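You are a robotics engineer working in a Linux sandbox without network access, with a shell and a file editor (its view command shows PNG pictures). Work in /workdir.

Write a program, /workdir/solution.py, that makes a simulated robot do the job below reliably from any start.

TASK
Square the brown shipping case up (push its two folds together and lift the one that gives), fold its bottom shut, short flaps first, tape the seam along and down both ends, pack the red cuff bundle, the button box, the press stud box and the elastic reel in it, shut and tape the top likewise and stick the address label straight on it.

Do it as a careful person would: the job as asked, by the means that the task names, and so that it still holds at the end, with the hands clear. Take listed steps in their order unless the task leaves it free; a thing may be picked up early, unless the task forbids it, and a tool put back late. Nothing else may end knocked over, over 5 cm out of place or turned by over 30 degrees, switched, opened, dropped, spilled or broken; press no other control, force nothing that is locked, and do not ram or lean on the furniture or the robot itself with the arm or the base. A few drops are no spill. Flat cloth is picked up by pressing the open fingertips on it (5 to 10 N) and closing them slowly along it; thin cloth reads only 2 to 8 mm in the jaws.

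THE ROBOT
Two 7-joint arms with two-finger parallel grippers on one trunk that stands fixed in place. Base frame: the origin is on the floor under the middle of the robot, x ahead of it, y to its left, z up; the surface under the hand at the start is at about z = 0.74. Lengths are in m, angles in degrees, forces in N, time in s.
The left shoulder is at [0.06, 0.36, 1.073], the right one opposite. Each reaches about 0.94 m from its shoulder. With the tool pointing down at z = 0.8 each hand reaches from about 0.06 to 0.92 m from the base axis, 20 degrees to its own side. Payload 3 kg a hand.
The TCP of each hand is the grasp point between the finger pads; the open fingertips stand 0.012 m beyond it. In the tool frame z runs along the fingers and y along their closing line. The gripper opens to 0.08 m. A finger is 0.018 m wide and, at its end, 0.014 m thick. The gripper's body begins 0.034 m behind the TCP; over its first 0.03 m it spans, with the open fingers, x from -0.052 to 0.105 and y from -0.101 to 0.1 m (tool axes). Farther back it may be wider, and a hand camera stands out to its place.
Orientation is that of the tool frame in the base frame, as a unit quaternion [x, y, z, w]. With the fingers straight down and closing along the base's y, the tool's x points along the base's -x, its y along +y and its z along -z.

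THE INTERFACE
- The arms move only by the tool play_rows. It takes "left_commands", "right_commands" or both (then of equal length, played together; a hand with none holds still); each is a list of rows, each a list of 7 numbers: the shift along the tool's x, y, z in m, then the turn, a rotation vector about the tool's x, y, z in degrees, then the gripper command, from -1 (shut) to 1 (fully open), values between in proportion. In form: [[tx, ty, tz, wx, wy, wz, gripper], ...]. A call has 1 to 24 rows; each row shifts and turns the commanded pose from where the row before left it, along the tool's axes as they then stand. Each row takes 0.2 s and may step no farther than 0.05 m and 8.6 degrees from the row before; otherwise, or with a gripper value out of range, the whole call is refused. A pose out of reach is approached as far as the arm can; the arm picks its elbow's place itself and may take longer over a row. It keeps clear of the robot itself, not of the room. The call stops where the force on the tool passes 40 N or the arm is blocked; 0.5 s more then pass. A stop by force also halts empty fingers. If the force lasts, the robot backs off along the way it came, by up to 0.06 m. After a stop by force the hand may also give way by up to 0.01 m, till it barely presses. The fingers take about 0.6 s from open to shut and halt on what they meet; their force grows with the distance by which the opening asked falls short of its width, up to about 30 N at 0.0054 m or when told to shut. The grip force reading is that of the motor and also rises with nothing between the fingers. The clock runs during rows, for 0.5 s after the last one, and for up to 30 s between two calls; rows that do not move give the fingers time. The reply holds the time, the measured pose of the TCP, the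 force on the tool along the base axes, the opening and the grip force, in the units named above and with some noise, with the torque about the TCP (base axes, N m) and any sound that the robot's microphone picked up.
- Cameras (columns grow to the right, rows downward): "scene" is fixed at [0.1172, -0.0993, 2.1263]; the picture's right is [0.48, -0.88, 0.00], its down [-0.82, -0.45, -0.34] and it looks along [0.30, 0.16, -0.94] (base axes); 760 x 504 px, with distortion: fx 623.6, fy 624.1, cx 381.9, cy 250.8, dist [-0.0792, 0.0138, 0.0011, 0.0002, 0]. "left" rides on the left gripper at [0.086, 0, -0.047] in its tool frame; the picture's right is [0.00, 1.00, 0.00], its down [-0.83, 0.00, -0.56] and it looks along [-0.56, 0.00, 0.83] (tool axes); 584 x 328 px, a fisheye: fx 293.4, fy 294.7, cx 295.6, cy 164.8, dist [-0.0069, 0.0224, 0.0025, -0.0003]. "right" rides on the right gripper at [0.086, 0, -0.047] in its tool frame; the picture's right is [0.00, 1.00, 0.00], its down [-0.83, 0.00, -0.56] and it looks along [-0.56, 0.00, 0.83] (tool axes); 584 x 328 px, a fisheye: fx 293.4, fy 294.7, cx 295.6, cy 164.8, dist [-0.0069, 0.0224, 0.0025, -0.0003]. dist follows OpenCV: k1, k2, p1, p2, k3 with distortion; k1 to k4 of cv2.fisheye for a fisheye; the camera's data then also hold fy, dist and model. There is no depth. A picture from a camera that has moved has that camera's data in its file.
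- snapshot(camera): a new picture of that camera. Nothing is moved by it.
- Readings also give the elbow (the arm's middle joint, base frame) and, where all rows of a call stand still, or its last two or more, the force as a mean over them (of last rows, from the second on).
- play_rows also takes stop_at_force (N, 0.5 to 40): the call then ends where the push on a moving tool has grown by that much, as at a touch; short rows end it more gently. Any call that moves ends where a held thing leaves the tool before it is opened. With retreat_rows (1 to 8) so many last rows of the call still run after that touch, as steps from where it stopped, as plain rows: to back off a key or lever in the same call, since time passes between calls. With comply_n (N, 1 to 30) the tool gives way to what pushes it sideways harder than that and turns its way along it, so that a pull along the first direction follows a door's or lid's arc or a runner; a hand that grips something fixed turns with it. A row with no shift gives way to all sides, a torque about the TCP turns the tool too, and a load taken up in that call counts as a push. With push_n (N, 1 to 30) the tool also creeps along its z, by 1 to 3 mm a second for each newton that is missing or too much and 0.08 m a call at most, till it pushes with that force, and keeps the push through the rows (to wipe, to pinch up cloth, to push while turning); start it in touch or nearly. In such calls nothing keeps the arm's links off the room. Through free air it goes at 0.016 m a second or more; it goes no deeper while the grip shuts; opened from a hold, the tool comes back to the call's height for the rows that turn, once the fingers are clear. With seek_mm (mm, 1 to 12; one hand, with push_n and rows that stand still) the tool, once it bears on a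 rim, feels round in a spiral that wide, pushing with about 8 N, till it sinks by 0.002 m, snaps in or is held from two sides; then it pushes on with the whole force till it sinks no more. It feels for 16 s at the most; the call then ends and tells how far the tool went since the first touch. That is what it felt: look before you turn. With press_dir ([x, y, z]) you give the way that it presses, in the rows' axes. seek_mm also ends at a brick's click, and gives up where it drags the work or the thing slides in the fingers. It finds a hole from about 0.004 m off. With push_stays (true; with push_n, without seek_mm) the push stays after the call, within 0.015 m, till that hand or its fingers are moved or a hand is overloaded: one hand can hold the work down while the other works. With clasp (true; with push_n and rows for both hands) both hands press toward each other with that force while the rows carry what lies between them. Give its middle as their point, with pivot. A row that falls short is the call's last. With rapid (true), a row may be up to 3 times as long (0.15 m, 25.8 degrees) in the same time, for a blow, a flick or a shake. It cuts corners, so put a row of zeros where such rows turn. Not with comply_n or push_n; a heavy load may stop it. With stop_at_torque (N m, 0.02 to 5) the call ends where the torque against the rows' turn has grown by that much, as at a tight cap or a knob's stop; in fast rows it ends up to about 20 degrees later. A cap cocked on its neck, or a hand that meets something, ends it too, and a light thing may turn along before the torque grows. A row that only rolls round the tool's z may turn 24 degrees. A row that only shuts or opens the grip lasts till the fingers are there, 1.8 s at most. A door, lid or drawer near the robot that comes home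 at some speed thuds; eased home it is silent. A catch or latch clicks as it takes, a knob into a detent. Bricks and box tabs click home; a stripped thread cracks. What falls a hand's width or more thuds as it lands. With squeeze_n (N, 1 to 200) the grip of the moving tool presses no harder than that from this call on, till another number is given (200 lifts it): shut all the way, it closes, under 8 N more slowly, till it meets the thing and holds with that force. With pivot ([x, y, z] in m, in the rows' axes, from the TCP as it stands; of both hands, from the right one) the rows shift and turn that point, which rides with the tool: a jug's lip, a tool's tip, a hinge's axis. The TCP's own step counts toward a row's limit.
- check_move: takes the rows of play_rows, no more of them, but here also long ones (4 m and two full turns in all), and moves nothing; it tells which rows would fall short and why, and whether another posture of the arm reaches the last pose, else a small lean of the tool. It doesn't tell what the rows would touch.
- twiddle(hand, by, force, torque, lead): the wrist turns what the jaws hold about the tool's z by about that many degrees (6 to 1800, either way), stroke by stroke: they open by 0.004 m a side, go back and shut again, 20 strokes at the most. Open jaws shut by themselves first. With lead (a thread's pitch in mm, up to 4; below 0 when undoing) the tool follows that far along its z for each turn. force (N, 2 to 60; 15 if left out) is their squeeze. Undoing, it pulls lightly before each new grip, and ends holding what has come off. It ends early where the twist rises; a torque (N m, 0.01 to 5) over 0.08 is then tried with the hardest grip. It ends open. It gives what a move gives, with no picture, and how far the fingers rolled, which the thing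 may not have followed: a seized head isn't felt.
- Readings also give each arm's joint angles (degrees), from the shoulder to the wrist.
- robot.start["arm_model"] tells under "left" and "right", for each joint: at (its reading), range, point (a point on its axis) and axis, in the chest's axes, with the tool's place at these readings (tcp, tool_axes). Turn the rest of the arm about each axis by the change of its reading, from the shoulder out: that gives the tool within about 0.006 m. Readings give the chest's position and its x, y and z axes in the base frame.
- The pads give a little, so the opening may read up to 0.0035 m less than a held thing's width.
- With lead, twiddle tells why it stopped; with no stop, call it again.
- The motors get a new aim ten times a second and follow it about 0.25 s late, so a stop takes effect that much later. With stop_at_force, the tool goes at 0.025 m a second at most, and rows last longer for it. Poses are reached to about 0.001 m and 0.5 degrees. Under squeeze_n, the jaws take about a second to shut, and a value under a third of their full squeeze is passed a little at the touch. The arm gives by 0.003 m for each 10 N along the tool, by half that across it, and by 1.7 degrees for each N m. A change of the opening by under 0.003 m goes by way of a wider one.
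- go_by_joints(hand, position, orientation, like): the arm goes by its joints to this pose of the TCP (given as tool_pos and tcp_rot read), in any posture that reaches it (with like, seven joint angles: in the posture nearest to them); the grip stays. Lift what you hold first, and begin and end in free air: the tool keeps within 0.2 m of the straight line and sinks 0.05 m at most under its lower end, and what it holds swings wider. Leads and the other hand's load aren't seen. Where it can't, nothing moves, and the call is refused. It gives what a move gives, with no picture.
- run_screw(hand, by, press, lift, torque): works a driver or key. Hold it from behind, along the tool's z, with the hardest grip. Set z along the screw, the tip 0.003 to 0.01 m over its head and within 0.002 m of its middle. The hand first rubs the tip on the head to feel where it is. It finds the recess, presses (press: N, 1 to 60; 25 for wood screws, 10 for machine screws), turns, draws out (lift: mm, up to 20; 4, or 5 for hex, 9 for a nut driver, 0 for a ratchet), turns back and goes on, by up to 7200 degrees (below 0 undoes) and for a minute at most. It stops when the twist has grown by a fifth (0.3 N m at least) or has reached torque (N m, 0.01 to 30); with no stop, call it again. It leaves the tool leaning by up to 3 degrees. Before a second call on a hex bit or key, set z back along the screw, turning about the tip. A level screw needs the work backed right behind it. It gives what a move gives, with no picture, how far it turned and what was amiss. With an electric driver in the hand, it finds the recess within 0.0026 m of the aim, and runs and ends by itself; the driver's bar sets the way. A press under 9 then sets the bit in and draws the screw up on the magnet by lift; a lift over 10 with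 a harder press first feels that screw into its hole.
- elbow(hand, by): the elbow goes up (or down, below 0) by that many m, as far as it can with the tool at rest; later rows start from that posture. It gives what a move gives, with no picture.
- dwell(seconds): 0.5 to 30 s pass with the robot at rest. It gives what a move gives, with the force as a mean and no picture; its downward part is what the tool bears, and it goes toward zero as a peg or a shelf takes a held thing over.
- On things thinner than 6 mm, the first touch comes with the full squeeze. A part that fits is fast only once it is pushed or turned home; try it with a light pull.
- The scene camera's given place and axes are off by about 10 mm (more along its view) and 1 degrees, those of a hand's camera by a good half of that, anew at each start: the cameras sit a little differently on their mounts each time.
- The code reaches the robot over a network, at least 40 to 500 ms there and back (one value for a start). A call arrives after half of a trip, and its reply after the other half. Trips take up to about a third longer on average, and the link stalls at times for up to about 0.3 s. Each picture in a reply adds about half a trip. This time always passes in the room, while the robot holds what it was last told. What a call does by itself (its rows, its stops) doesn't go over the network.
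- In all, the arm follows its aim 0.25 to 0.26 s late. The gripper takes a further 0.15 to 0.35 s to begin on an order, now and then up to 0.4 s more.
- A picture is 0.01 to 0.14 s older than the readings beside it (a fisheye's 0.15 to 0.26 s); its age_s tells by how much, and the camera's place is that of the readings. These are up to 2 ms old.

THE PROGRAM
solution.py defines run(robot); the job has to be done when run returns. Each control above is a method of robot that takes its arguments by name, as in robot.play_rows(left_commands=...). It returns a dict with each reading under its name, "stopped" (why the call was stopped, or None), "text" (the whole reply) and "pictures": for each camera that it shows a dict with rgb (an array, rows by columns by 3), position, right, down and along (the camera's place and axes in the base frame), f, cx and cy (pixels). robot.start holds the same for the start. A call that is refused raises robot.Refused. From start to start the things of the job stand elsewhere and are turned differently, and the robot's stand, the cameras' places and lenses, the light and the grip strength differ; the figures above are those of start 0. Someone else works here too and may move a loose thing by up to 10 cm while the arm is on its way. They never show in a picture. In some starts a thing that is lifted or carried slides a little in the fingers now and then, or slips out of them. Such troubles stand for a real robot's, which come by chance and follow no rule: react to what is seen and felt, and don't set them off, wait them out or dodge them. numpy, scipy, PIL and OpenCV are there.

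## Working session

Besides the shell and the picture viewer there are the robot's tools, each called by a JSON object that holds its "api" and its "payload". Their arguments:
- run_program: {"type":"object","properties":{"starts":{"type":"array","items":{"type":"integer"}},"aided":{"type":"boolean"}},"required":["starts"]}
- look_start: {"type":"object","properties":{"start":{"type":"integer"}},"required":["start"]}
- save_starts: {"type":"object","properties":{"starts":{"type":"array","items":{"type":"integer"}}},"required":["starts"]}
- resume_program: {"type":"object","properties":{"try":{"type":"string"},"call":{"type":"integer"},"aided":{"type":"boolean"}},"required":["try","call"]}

Start 0 reads:
t: 0.0
left_tool_pos: [0.5742, 0.3681, 0.9914]
left_tcp_rot: [0.0, 1.0, 0.0, 0.0]
left_force: [0.0, -0.7, 0.9]
left_ft_torque: [-0.02, 0.01, 0.0]
left_finger_gap: 0.0799
left_grip_force: 0.2
left_joint angles: [-0.7, 0.1, -0.2, 131.1, 0.0, 48.9, -0.8]
left_elbow: [0.1454, 0.3593, 1.3861]
right_tool_pos: [0.656, -0.191, 1.0739]
right_tcp_rot: [0.0, 1.0, 0.0, 0.0]
right_force: [0.3, -0.5, -0.3]
right_ft_torque: [0.01, 0.03, -0.01]
right_finger_gap: 0.0799
right_grip_force: 0.0
right_joint angles: [11.8, 12.3, 4.4, 102.1, -1.0, 65.6, 16.5]
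right_elbow: [0.1976, -0.3228, 1.3638]
chest position: [0.0, 0.0001, 1.073]
chest axes: [[1.0, 0.0004, 0.0], [-0.0004, 1.0, 0.0], [0.0, 0.0, 1.0]]
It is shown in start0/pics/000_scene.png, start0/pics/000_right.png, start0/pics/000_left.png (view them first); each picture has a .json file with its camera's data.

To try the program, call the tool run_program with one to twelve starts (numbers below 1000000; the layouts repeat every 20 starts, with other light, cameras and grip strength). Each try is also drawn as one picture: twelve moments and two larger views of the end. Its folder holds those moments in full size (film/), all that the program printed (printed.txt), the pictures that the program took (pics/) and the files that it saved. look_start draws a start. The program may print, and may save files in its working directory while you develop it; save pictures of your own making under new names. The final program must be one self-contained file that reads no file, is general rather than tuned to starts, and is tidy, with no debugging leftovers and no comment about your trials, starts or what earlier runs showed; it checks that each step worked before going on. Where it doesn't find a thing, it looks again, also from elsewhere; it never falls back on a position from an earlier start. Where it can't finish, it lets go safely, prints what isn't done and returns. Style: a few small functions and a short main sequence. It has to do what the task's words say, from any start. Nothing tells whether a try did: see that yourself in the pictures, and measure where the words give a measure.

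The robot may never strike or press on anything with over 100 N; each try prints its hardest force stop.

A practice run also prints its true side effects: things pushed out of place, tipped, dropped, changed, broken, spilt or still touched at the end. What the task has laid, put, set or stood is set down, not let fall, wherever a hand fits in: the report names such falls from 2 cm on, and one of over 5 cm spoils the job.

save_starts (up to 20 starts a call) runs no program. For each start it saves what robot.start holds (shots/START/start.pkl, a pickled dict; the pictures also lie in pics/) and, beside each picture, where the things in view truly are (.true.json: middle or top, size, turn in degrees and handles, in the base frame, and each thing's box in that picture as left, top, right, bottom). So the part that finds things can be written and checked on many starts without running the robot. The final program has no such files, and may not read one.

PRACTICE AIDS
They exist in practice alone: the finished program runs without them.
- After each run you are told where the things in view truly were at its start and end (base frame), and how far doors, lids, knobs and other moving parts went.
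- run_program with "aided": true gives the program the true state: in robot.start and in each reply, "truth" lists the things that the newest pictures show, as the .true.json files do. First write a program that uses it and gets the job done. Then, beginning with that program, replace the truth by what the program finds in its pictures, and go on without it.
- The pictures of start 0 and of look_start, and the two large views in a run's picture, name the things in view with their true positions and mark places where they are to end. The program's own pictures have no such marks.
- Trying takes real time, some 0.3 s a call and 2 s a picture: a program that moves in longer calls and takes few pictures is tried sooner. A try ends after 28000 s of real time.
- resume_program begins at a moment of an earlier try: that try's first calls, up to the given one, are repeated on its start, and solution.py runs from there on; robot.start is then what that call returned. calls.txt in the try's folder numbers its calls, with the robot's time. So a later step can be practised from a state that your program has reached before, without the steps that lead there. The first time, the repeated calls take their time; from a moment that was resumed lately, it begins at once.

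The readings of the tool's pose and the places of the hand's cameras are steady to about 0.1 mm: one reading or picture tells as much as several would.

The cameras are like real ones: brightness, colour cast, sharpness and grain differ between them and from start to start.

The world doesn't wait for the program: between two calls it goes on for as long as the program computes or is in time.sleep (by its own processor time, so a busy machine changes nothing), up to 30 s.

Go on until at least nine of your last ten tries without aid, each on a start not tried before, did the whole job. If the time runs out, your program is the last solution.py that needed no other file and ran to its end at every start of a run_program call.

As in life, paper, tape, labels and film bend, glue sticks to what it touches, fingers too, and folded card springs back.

```bash
cd /workdir; ls -laR . | head -50; cat start0/pics/*.json; nproc; free -g; python3 --version
```

```text
.:
total 16
drwxr-xr-x  4 agent agent 4096 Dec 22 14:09 .
drwxr-xr-x 22 root  root  4096 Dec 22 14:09 ..
drwxr-xr-x  2 agent agent 4096 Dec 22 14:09 pics
drwxr-xr-x  3 agent agent 4096 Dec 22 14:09 start0

./pics:
total 8
drwxr-xr-x 2 agent agent 4096 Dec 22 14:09 .
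drwxr-xr-x 4 agent agent 4096 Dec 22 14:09 ..

./start0:
total 12
drwxr-xr-x 3 agent agent 4096 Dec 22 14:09 .
drwxr-xr-x 4 agent agent 4096 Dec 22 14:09 ..
drwxr-xr-x 2 agent agent 4096 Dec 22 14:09 pics

./start0/pics:
total 1060
drwxr-xr-x 2 agent agent   4096 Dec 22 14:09 .
drwxr-xr-x 3 agent agent   4096 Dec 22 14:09 ..
-rw-r--r-- 1 agent agent    272 Jan  1  1970 000_left.json
-rw-r--r-- 1 agent agent 266822 Jan  1  1970 000_left.png
-rw-r--r-- 1 agent agent    273 Jan  1  1970 000_right.json
-rw-r--r-- 1 agent agent 271677 Jan  1  1970 000_right.png
-rw-r--r-- 1 agent agent    274 Jan  1  1970 000_scene.json
-rw-r--r-- 1 agent agent 518230 Jan  1  1970 000_scene.png
{"position": [0.4885, 0.3692, 1.0397], "right": [-0.0026, 1.0, 0.0011], "down": [0.8282, 0.0016, 0.5605], "along": [0.5605, 0.0024, -0.8282], "f": 293.4, "cx": 295.6, "cy": 164.8, "fy": 294.7, "dist": [-0.0069, 0.0224, 0.0025, -0.0003], "model": "fisheye", "age_s": 0.164}{"position": [0.5697, -0.1907, 1.1221], "right": [-0.0027, 1.0, 0.0009], "down": [0.8281, 0.0017, 0.5606], "along": [0.5606, 0.0022, -0.8281], "f": 293.4, "cx": 295.6, "cy": 164.8, "fy": 294.7, "dist": [-0.0069, 0.0224, 0.0025, -0.0003], "model": "fisheye", "age_s": 0.191}{"position": [0.1172, -0.0993, 2.1263], "right": [0.4802, -0.8772, 0.0], "down": [-0.8246, -0.4514, -0.341], "along": [0.2991, 0.1638, -0.94], "f": 623.6, "cx": 381.9, "cy": 250.8, "fy": 624.1, "dist": [-0.0792, 0.0138, 0.0011, 0.0002, 0], "model": "radial", "age_s": 0.025}2
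               total        used        free      shared  buff/cache   available
Mem:               3           0           3           0           0           3
Swap:              0           0           0
Python 3.13.15
```

View /workdir/start0/pics/000_scene.png

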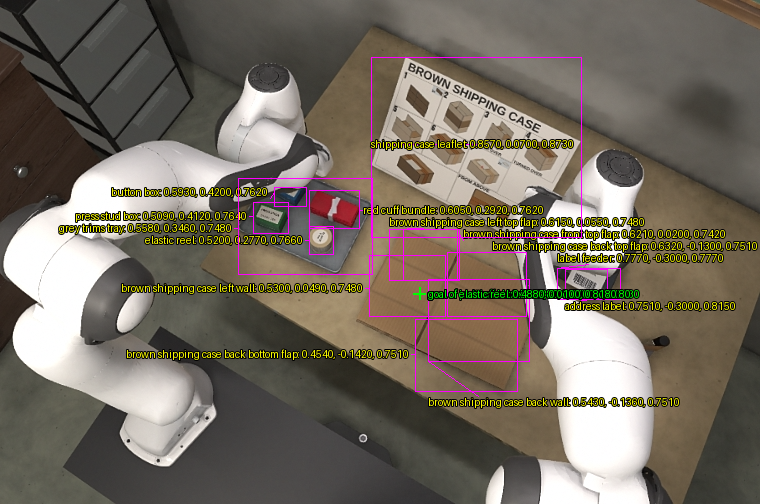

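View /workdir/start0/pics/000_right.png

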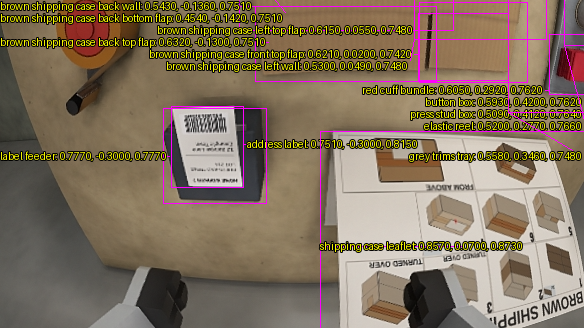

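View /workdir/start0/pics/000_left.png

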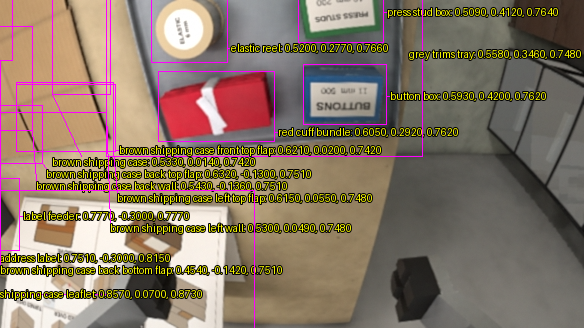

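{"api": "save_starts", "payload": {"starts": [0,1,2,3,4,5,6,7,8,9,10,11,12,13,14,15,16,17,18,19]}}

```text
shots/0: start.pkl, pics/000_scene.true.json, pics/000_right.true.json, pics/000_left.true.json
shots/1: start.pkl, pics/000_scene.true.json, pics/000_right.true.json, pics/000_left.true.json
shots/2: start.pkl, pics/000_scene.true.json, pics/000_right.true.json, pics/000_left.true.json
shots/3: start.pkl, pics/000_scene.true.json, pics/000_right.true.json, pics/000_left.true.json
shots/4: start.pkl, pics/000_scene.true.json, pics/000_right.true.json, pics/000_left.true.json
shots/5: start.pkl, pics/000_scene.true.json, pics/000_right.true.json, pics/000_left.true.json
shots/6: start.pkl, pics/000_scene.true.json, pics/000_right.true.json, pics/000_left.true.json
shots/7: start.pkl, pics/000_scene.true.json, pics/000_right.true.json, pics/000_left.true.json
shots/8: start.pkl, pics/000_scene.true.json, pics/000_right.true.json, pics/000_left.true.json
shots/9: start.pkl, pics/000_scene.true.json, pics/000_right.true.json, pics/000_left.true.json
shots/10: start.pkl, pics/000_scene.true.json, pics/000_right.true.json, pics/000_left.true.json
shots/11: start.pkl, pics/000_scene.true.json, pics/000_right.true.json, pics/000_left.true.json
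shots/12: start.pkl, pics/000_scene.true.json, pics/000_right.true.json, pics/000_left.true.json
shots/13: start.pkl, pics/000_scene.true.json, pics/000_right.true.json, pics/000_left.true.json
shots/14: start.pkl, pics/000_scene.true.json, pics/000_right.true.json, pics/000_left.true.json
shots/15: start.pkl, pics/000_scene.true.json, pics/000_right.true.json, pics/000_left.true.json
shots/16: start.pkl, pics/000_scene.true.json, pics/000_right.true.json, pics/000_left.true.json
shots/17: start.pkl, pics/000_scene.true.json, pics/000_right.true.json, pics/000_left.true.json
shots/18: start.pkl, pics/000_scene.true.json, pics/000_right.true.json, pics/000_left.true.json
shots/19: start.pkl, pics/000_scene.true.json, pics/000_right.true.json, pics/000_left.true.json
```

```bash
cd /workdir; ls -la shots/0 shots/0/pics; cat shots/0/pics/000_scene.true.json; echo; cat shots/0/pics/000_right.true.json; echo; python3 -c "
import pickle
d=pickle.load(open('shots/0/start.pkl','rb'))
for k,v in d.items():
    if k=='pictures':
        for c,p in v.items(): print(c,{a:(b.shape if hasattr(b,'shape') else b) for a,b in p.items()})
    else: print(k,':',v)
"; pip list 2>/dev/null
```

```text
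shots/0:
total 2264
drwxr-xr-x  3 agent agent    4096 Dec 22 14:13 .
drwxr-xr-x 22 agent agent    4096 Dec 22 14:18 ..
drwxr-xr-x  2 agent agent    4096 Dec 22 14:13 pics
-rw-r--r--  1 agent agent 2303383 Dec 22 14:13 start.pkl

shots/0/pics:
total 1000
drwxr-xr-x 2 agent agent   4096 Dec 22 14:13 .
drwxr-xr-x 3 agent agent   4096 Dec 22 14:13 ..
-rw-r--r-- 1 agent agent    272 Jan  1  1970 000_left.json
-rw-r--r-- 1 agent agent 237180 Jan  1  1970 000_left.png
-rw-r--r-- 1 agent agent   3181 Jan  1  1970 000_left.true.json
-rw-r--r-- 1 agent agent    273 Jan  1  1970 000_right.json
-rw-r--r-- 1 agent agent 247082 Jan  1  1970 000_right.png
-rw-r--r-- 1 agent agent   3154 Jan  1  1970 000_right.true.json
-rw-r--r-- 1 agent agent    274 Jan  1  1970 000_scene.json
-rw-r--r-- 1 agent agent 502913 Jan  1  1970 000_scene.png
-rw-r--r-- 1 agent agent   3170 Jan  1  1970 000_scene.true.json
{"time_s": 0.0, "things": [{"name": "brown shipping case", "centre": [0.533, 0.014, 0.742], "size": [0.22, 0.101, 0.004], "yaw": -86.0, "tilt": 0, "foot_top_z": [0.74, 0.743]}, {"name": "red cuff bundle", "centre": [0.605, 0.292, 0.762], "size": [0.05, 0.112, 0.036], "yaw": -173.0, "tilt": 0, "foot_top_z": [0.744, 0.78], "box": [309, 190, 359, 228]}, {"name": "brown shipping case inside", "top": [0.488, 0.01, 0.818], "size": [0.208, 0.138], "yaw": -86.0}, {"name": "button box", "centre": [0.593, 0.42, 0.762], "size": [0.075, 0.048, 0.036], "yaw": -89.0, "tilt": 0, "foot_top_z": [0.744, 0.78], "box": [274, 187, 306, 206]}, {"name": "press stud box", "centre": [0.509, 0.412, 0.764], "size": [0.066, 0.044, 0.04], "yaw": -81.0, "tilt": 0, "foot_top_z": [0.744, 0.784], "box": [253, 202, 288, 233]}, {"name": "elastic reel", "centre": [0.52, 0.277, 0.766], "size": [0.053, 0.053, 0.044], "yaw": -175.0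, "tilt": 0, "foot_top_z": [0.744, 0.788], "box": [309, 226, 333, 254]}, {"name": "address label", "centre": [0.751, -0.3, 0.815], "size": [0.076, 0.114, 0.0], "yaw": -90.0, "tilt": 0, "foot_top_z": [0.814, 0.816], "box": [565, 269, 607, 298]}, {"name": "grey trims tray", "centre": [0.558, 0.346, 0.748], "size": [0.2, 0.27, 0.016], "yaw": -175.0, "tilt": 0, "foot_top_z": [0.74, 0.756], "box": [238, 178, 372, 274]}, {"name": "brown shipping case back top flap", "centre": [0.632, -0.13, 0.751], "handles": [[0.661, -0.128, 0.751]], "moves": "turns", "axis": [-0.07, 1.0, 0.0], "pivot": [0.594, -0.132, 0.751], "now": 0.0, "shut_open": [90.0, 0.0], "box": [447, 252, 526, 316]}, {"name": "label feeder", "centre": [0.777, -0.3, 0.777], "size": [0.12, 0.118, 0.075], "yaw": -90.0, "tilt": 0, "foot_top_z": [0.74, 0.815], "box": [557, 268, 620, 299]}, {"name": "brown shipping case back wall", "centre": [0.543, -0.136, 0.751], "moves": "turns", "axis": [-1.0, -0.07, 0.0], "pivot": [0.551, -0.246, 0.749], "now": 178.0, "shut_open": [90.0, 0.0], "box": [428, 279, 529, 361]}, {"name": "brown shipping case back bottom flap", "centre": [0.454, -0.142, 0.751], "handles": [[0.427, -0.18, 0.751]], "moves": "turns", "axis": [0.07, -1.0, 0.0], "pivot": [0.493, -0.139, 0.751], "now": 0.0, "shut_open": [90.0, 0.0], "box": [415, 319, 517, 391]}, {"name": "brown shipping case front top flap", "centre": [0.621, 0.02, 0.742], "handles": [[0.651, 0.022, 0.742]], "moves": "turns", "axis": [0.07, -1.0, 0.0], "pivot": [0.583, 0.017, 0.742], "now": 0.0, "shut_open": [90.0, 0.0], "box": [403, 229, 459, 280]}, {"name": "brown shipping case left top flap", "centre": [0.615, 0.055, 0.748], "handles": [[0.645, 0.057, 0.748]], "moves": "turns", "axis": [-0.07, 1.0, -0.03], "pivot": [0.577, 0.052, 0.748], "now":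 0.0, "shut_open": [90.0, 0.0], "box": [389, 229, 457, 280]}, {"name": "brown shipping case left wall", "centre": [0.53, 0.049, 0.748], "moves": "turns", "axis": [-1.0, -0.07, 0.0], "pivot": [0.535, -0.026, 0.749], "now": 2.0, "shut_open": [90.0, 0.0], "box": [369, 255, 445, 316]}, {"name": "shipping case leaflet", "centre": [0.857, 0.07, 0.873], "size": [0.42, 0.193, 0.265], "yaw": -90.0, "tilt": 0, "foot_top_z": [0.74, 1.005], "box": [371, 57, 581, 237]}]}
{"time_s": 0.0, "things": [{"name": "brown shipping case", "centre": [0.533, 0.014, 0.742], "size": [0.22, 0.101, 0.004], "yaw": -86.0, "tilt": 0, "foot_top_z": [0.74, 0.743]}, {"name": "red cuff bundle", "centre": [0.605, 0.292, 0.762], "size": [0.05, 0.112, 0.036], "yaw": -173.0, "tilt": 0, "foot_top_z": [0.744, 0.78], "box": [549, 34, 618, 94]}, {"name": "brown shipping case inside", "top": [0.488, 0.01, 0.818], "size": [0.208, 0.138], "yaw": -86.0}, {"name": "button box", "centre": [0.593, 0.42, 0.762], "size": [0.075, 0.048, 0.036], "yaw": -89.0, "tilt": 0, "foot_top_z": [0.744, 0.78], "box": [602, 50, 634, 90]}, {"name": "press stud box", "centre": [0.509, 0.412, 0.764], "size": [0.066, 0.044, 0.04], "yaw": -81.0, "tilt": 0, "foot_top_z": [0.744, 0.784], "box": [608, 8, 626, 41]}, {"name": "elastic reel", "centre": [0.52, 0.277, 0.766], "size": [0.053, 0.053, 0.044], "yaw": -175.0, "tilt": 0, "foot_top_z": [0.744, 0.788], "box": [564, -21, 624, 45]}, {"name": "address label", "centre": [0.751, -0.3, 0.815], "size": [0.076, 0.114, 0.0], "yaw": -90.0, "tilt": 0, "foot_top_z": [0.814, 0.816], "box": [171, 106, 243, 187]}, {"name": "grey trims tray", "centre": [0.558, 0.346, 0.748], "size": [0.2, 0.27, 0.016], "yaw": -175.0, "tilt": 0, "foot_top_z": [0.74, 0.756], "box": [508, -61, 637, 112]}, {"name": "brown shipping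 case back top flap", "centre": [0.632, -0.13, 0.751], "handles": [[0.661, -0.128, 0.751]], "moves": "turns", "axis": [-0.07, 1.0, 0.0], "pivot": [0.594, -0.132, 0.751], "now": 0.0, "shut_open": [90.0, 0.0], "box": [255, 6, 436, 81]}, {"name": "label feeder", "centre": [0.777, -0.3, 0.777], "size": [0.12, 0.118, 0.075], "yaw": -90.0, "tilt": 0, "foot_top_z": [0.74, 0.815], "box": [163, 108, 266, 203]}, {"name": "brown shipping case back wall", "centre": [0.543, -0.136, 0.751], "moves": "turns", "axis": [-1.0, -0.07, 0.0], "pivot": [0.551, -0.246, 0.749], "now": 178.0, "shut_open": [90.0, 0.0], "box": [239, -77, 453, 30]}, {"name": "brown shipping case back bottom flap", "centre": [0.454, -0.142, 0.751], "handles": [[0.427, -0.18, 0.751]], "moves": "turns", "axis": [0.07, -1.0, 0.0], "pivot": [0.493, -0.139, 0.751], "now": 0.0, "shut_open": [90.0, 0.0], "box": [236, -135, 452, -48]}, {"name": "brown shipping case front top flap", "centre": [0.621, 0.02, 0.742], "handles": [[0.651, 0.022, 0.742]], "moves": "turns", "axis": [0.07, -1.0, 0.0], "pivot": [0.583, 0.017, 0.742], "now": 0.0, "shut_open": [90.0, 0.0], "box": [418, 13, 508, 80]}, {"name": "brown shipping case left top flap", "centre": [0.615, 0.055, 0.748], "handles": [[0.645, 0.057, 0.748]], "moves": "turns", "axis": [-0.07, 1.0, -0.03], "pivot": [0.577, 0.052, 0.748], "now": 0.0, "shut_open": [90.0, 0.0], "box": [419, 2, 527, 82]}, {"name": "brown shipping case left wall", "centre": [0.53, 0.049, 0.748], "moves": "turns", "axis": [-1.0, -0.07, 0.0], "pivot": [0.535, -0.026, 0.749], "now": 2.0, "shut_open": [90.0, 0.0], "box": [414, -72, 546, 39]}, {"name": "shipping case leaflet", "centre": [0.857, 0.07, 0.873], "size": [0.42, 0.193, 0.265], "yaw": -90.0, "tilt": 0, "foot_top_z": [0.74, 1.005], "box": [320, 131,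 605, 363]}]}
stopped : None
text : t: 0.0
left_tool_pos: [0.5742, 0.3681, 0.9914]
left_tcp_rot: [0.0, 1.0, 0.0, 0.0]
left_force: [0.0, -0.7, 0.9]
left_ft_torque: [-0.02, 0.01, 0.0]
left_finger_gap: 0.0799
left_grip_force: 0.2
left_joint angles: [-0.7, 0.1, -0.2, 131.1, 0.0, 48.9, -0.8]
left_elbow: [0.1454, 0.3593, 1.3861]
right_tool_pos: [0.656, -0.191, 1.0739]
right_tcp_rot: [0.0, 1.0, 0.0, 0.0]
right_force: [0.3, -0.5, -0.3]
right_ft_torque: [0.01, 0.03, -0.01]
right_finger_gap: 0.0799
right_grip_force: 0.0
right_joint angles: [11.8, 12.3, 4.4, 102.1, -1.0, 65.6, 16.5]
right_elbow: [0.1976, -0.3228, 1.3638]
chest position: [0.0, 0.0001, 1.073]
chest axes: [[1.0, 0.0004, 0.0], [-0.0004, 1.0, 0.0], [0.0, 0.0, 1.0]]
t : 0.0
left_tool_pos : [0.5742, 0.3681, 0.9914]
left_tcp_rot : [0.0, 1.0, 0.0, 0.0]
left_force : [0.0, -0.7, 0.9]
left_ft_torque : [-0.02, 0.01, 0.0]
left_finger_gap : 0.0799
left_grip_force : 0.2
left_joint angles : [-0.7, 0.1, -0.2, 131.1, 0.0, 48.9, -0.8]
left_elbow : [0.1454, 0.3593, 1.3861]
right_tool_pos : [0.656, -0.191, 1.0739]
right_tcp_rot : [0.0, 1.0, 0.0, 0.0]
right_force : [0.3, -0.5, -0.3]
right_ft_torque : [0.01, 0.03, -0.01]
right_finger_gap : 0.0799
right_grip_force : 0.0
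right_joint angles : [11.8, 12.3, 4.4, 102.1, -1.0, 65.6, 16.5]
right_elbow : [0.1976, -0.3228, 1.3638]
chest position : [0.0, 0.0001, 1.073]
chest axes : [[1.0, 0.0004, 0.0], [-0.0004, 1.0, 0.0], [0.0, 0.0, 1.0]]
scene {'position': (3,), 'right': (3,), 'down': (3,), 'along': (3,), 'f': 623.6, 'cx': 381.9, 'cy': 250.8, 'fy': 624.1, 'dist': (5,), 'model': 'radial', 'age_s': 0.025, 'rgb': (504, 760, 3)}
right {'position': (3,), 'right': (3,), 'down': (3,), 'along': (3,), 'f': 293.4, 'cx': 295.6, 'cy': 164.8, 'fy': 294.7, 'dist': (4,), 'model': 'fisheye', 'age_s': 0.191, 'rgb': (328, 584, 3)}
left {'position': (3,), 'right': (3,), 'down': (3,), 'along': (3,), 'f': 293.4, 'cx': 295.6, 'cy': 164.8, 'fy': 294.7, 'dist': (4,), 'model': 'fisheye', 'age_s': 0.164, 'rgb': (328, 584, 3)}
arm_model : {'left': {'at': [-0.71, 0.1, -0.16, 131.06, 0.0, 48.85, -0.85], 'range': [[-164.0, 164.0], [-99.0, 99.0], [-164.0, 164.0], [6.0, 174.0], [-164.0, 164.0], [-33.0, 179.0], [-209.0, 119.0]], 'point': [[0.06, 0.36, 0.0], [0.06, 0.36, 0.0], [0.0605, 0.36, 0.316], [0.143, 0.3613, 0.3159], [0.4864, 0.3665, 0.1253], [0.4864, 0.3665, 0.1253], [0.5744, 0.3678, 0.0182]], 'axis': [[0.0, 0.0, -1.0], [-0.0123, 0.9999, 0.0], [-0.0017, 0.0, -1.0], [-0.0152, 0.9999, 0.0], [-0.7528, -0.0114, 0.6581], [-0.0152, 0.9999, 0.0], [0.0001, 0.0, 1.0]], 'slides': [False, False, False, False, False, False, False], 'tcp': [0.5744, 0.3678, -0.0818], 'tool_axes': [[-1.0, -0.0003, 0.0001], [-0.0003, 1.0, 0.0], [-0.0001, 0.0, -1.0]]}, 'right': {'at': [11.77, 12.27, 4.38, 102.14, -1.02, 65.64, 16.46], 'range': [[-164.0, 164.0], [-99.0, 99.0], [-164.0, 164.0], [6.0, 174.0], [-164.0, 164.0], [-33.0, 179.0], [-209.0, 119.0]], 'point': [[0.06, -0.36, 0.0], [0.06, -0.36, 0.0], [0.1257, -0.3463, 0.3088], [0.2031, -0.3237, 0.2913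], [0.5716, -0.2163, 0.208], [0.5716, -0.2163, 0.208], [0.656, -0.1914, 0.101]], 'axis': [[0.0, 0.0, 1.0], [-0.204, 0.979, 0.0], [0.208, 0.0433, 0.9772], [-0.2765, 0.9609, 0.0162], [0.8735, 0.2583, -0.4126], [-0.2836, 0.959, 0.0], [-0.0001, 0.0, -1.0]], 'slides': [False, False, False, False, False, False, False], 'tcp': [0.656, -0.1914, 0.001], 'tool_axes': [[-1.0, -0.0002, 0.0001], [-0.0002, 1.0, 0.0], [-0.0001, 0.0, -1.0]]}}
```

```bash
cd /workdir; mkdir -p v; python3 -c "
from PIL import Image
ims=[Image.open(f'shots/{i}/pics/000_scene.png') for i in range(20)]
print([i.size for i in ims])
for k in range(0,20,4):
    W=Image.new('RGB',(1520,1008))
    for j in range(4): W.paste(ims[k+j].resize((760,504)),((j%2)*760,(j//2)*504))
    W.save(f'v/sc{k}.png')
Image.open('shots/0/pics/000_scene.png').crop((180,30,720,430)).resize((1620,1200),Image.LANCZOS).save('v/a.png')
"
```

```text
[(760, 504), (760, 504), (760, 504), (760, 504), (760, 504), (760, 504), (760, 504), (760, 504), (760, 504), (760, 504), (760, 504), (760, 504), (760, 504), (760, 504), (760, 504), (760, 504), (760, 504), (760, 504), (760, 504), (760, 504)]
```

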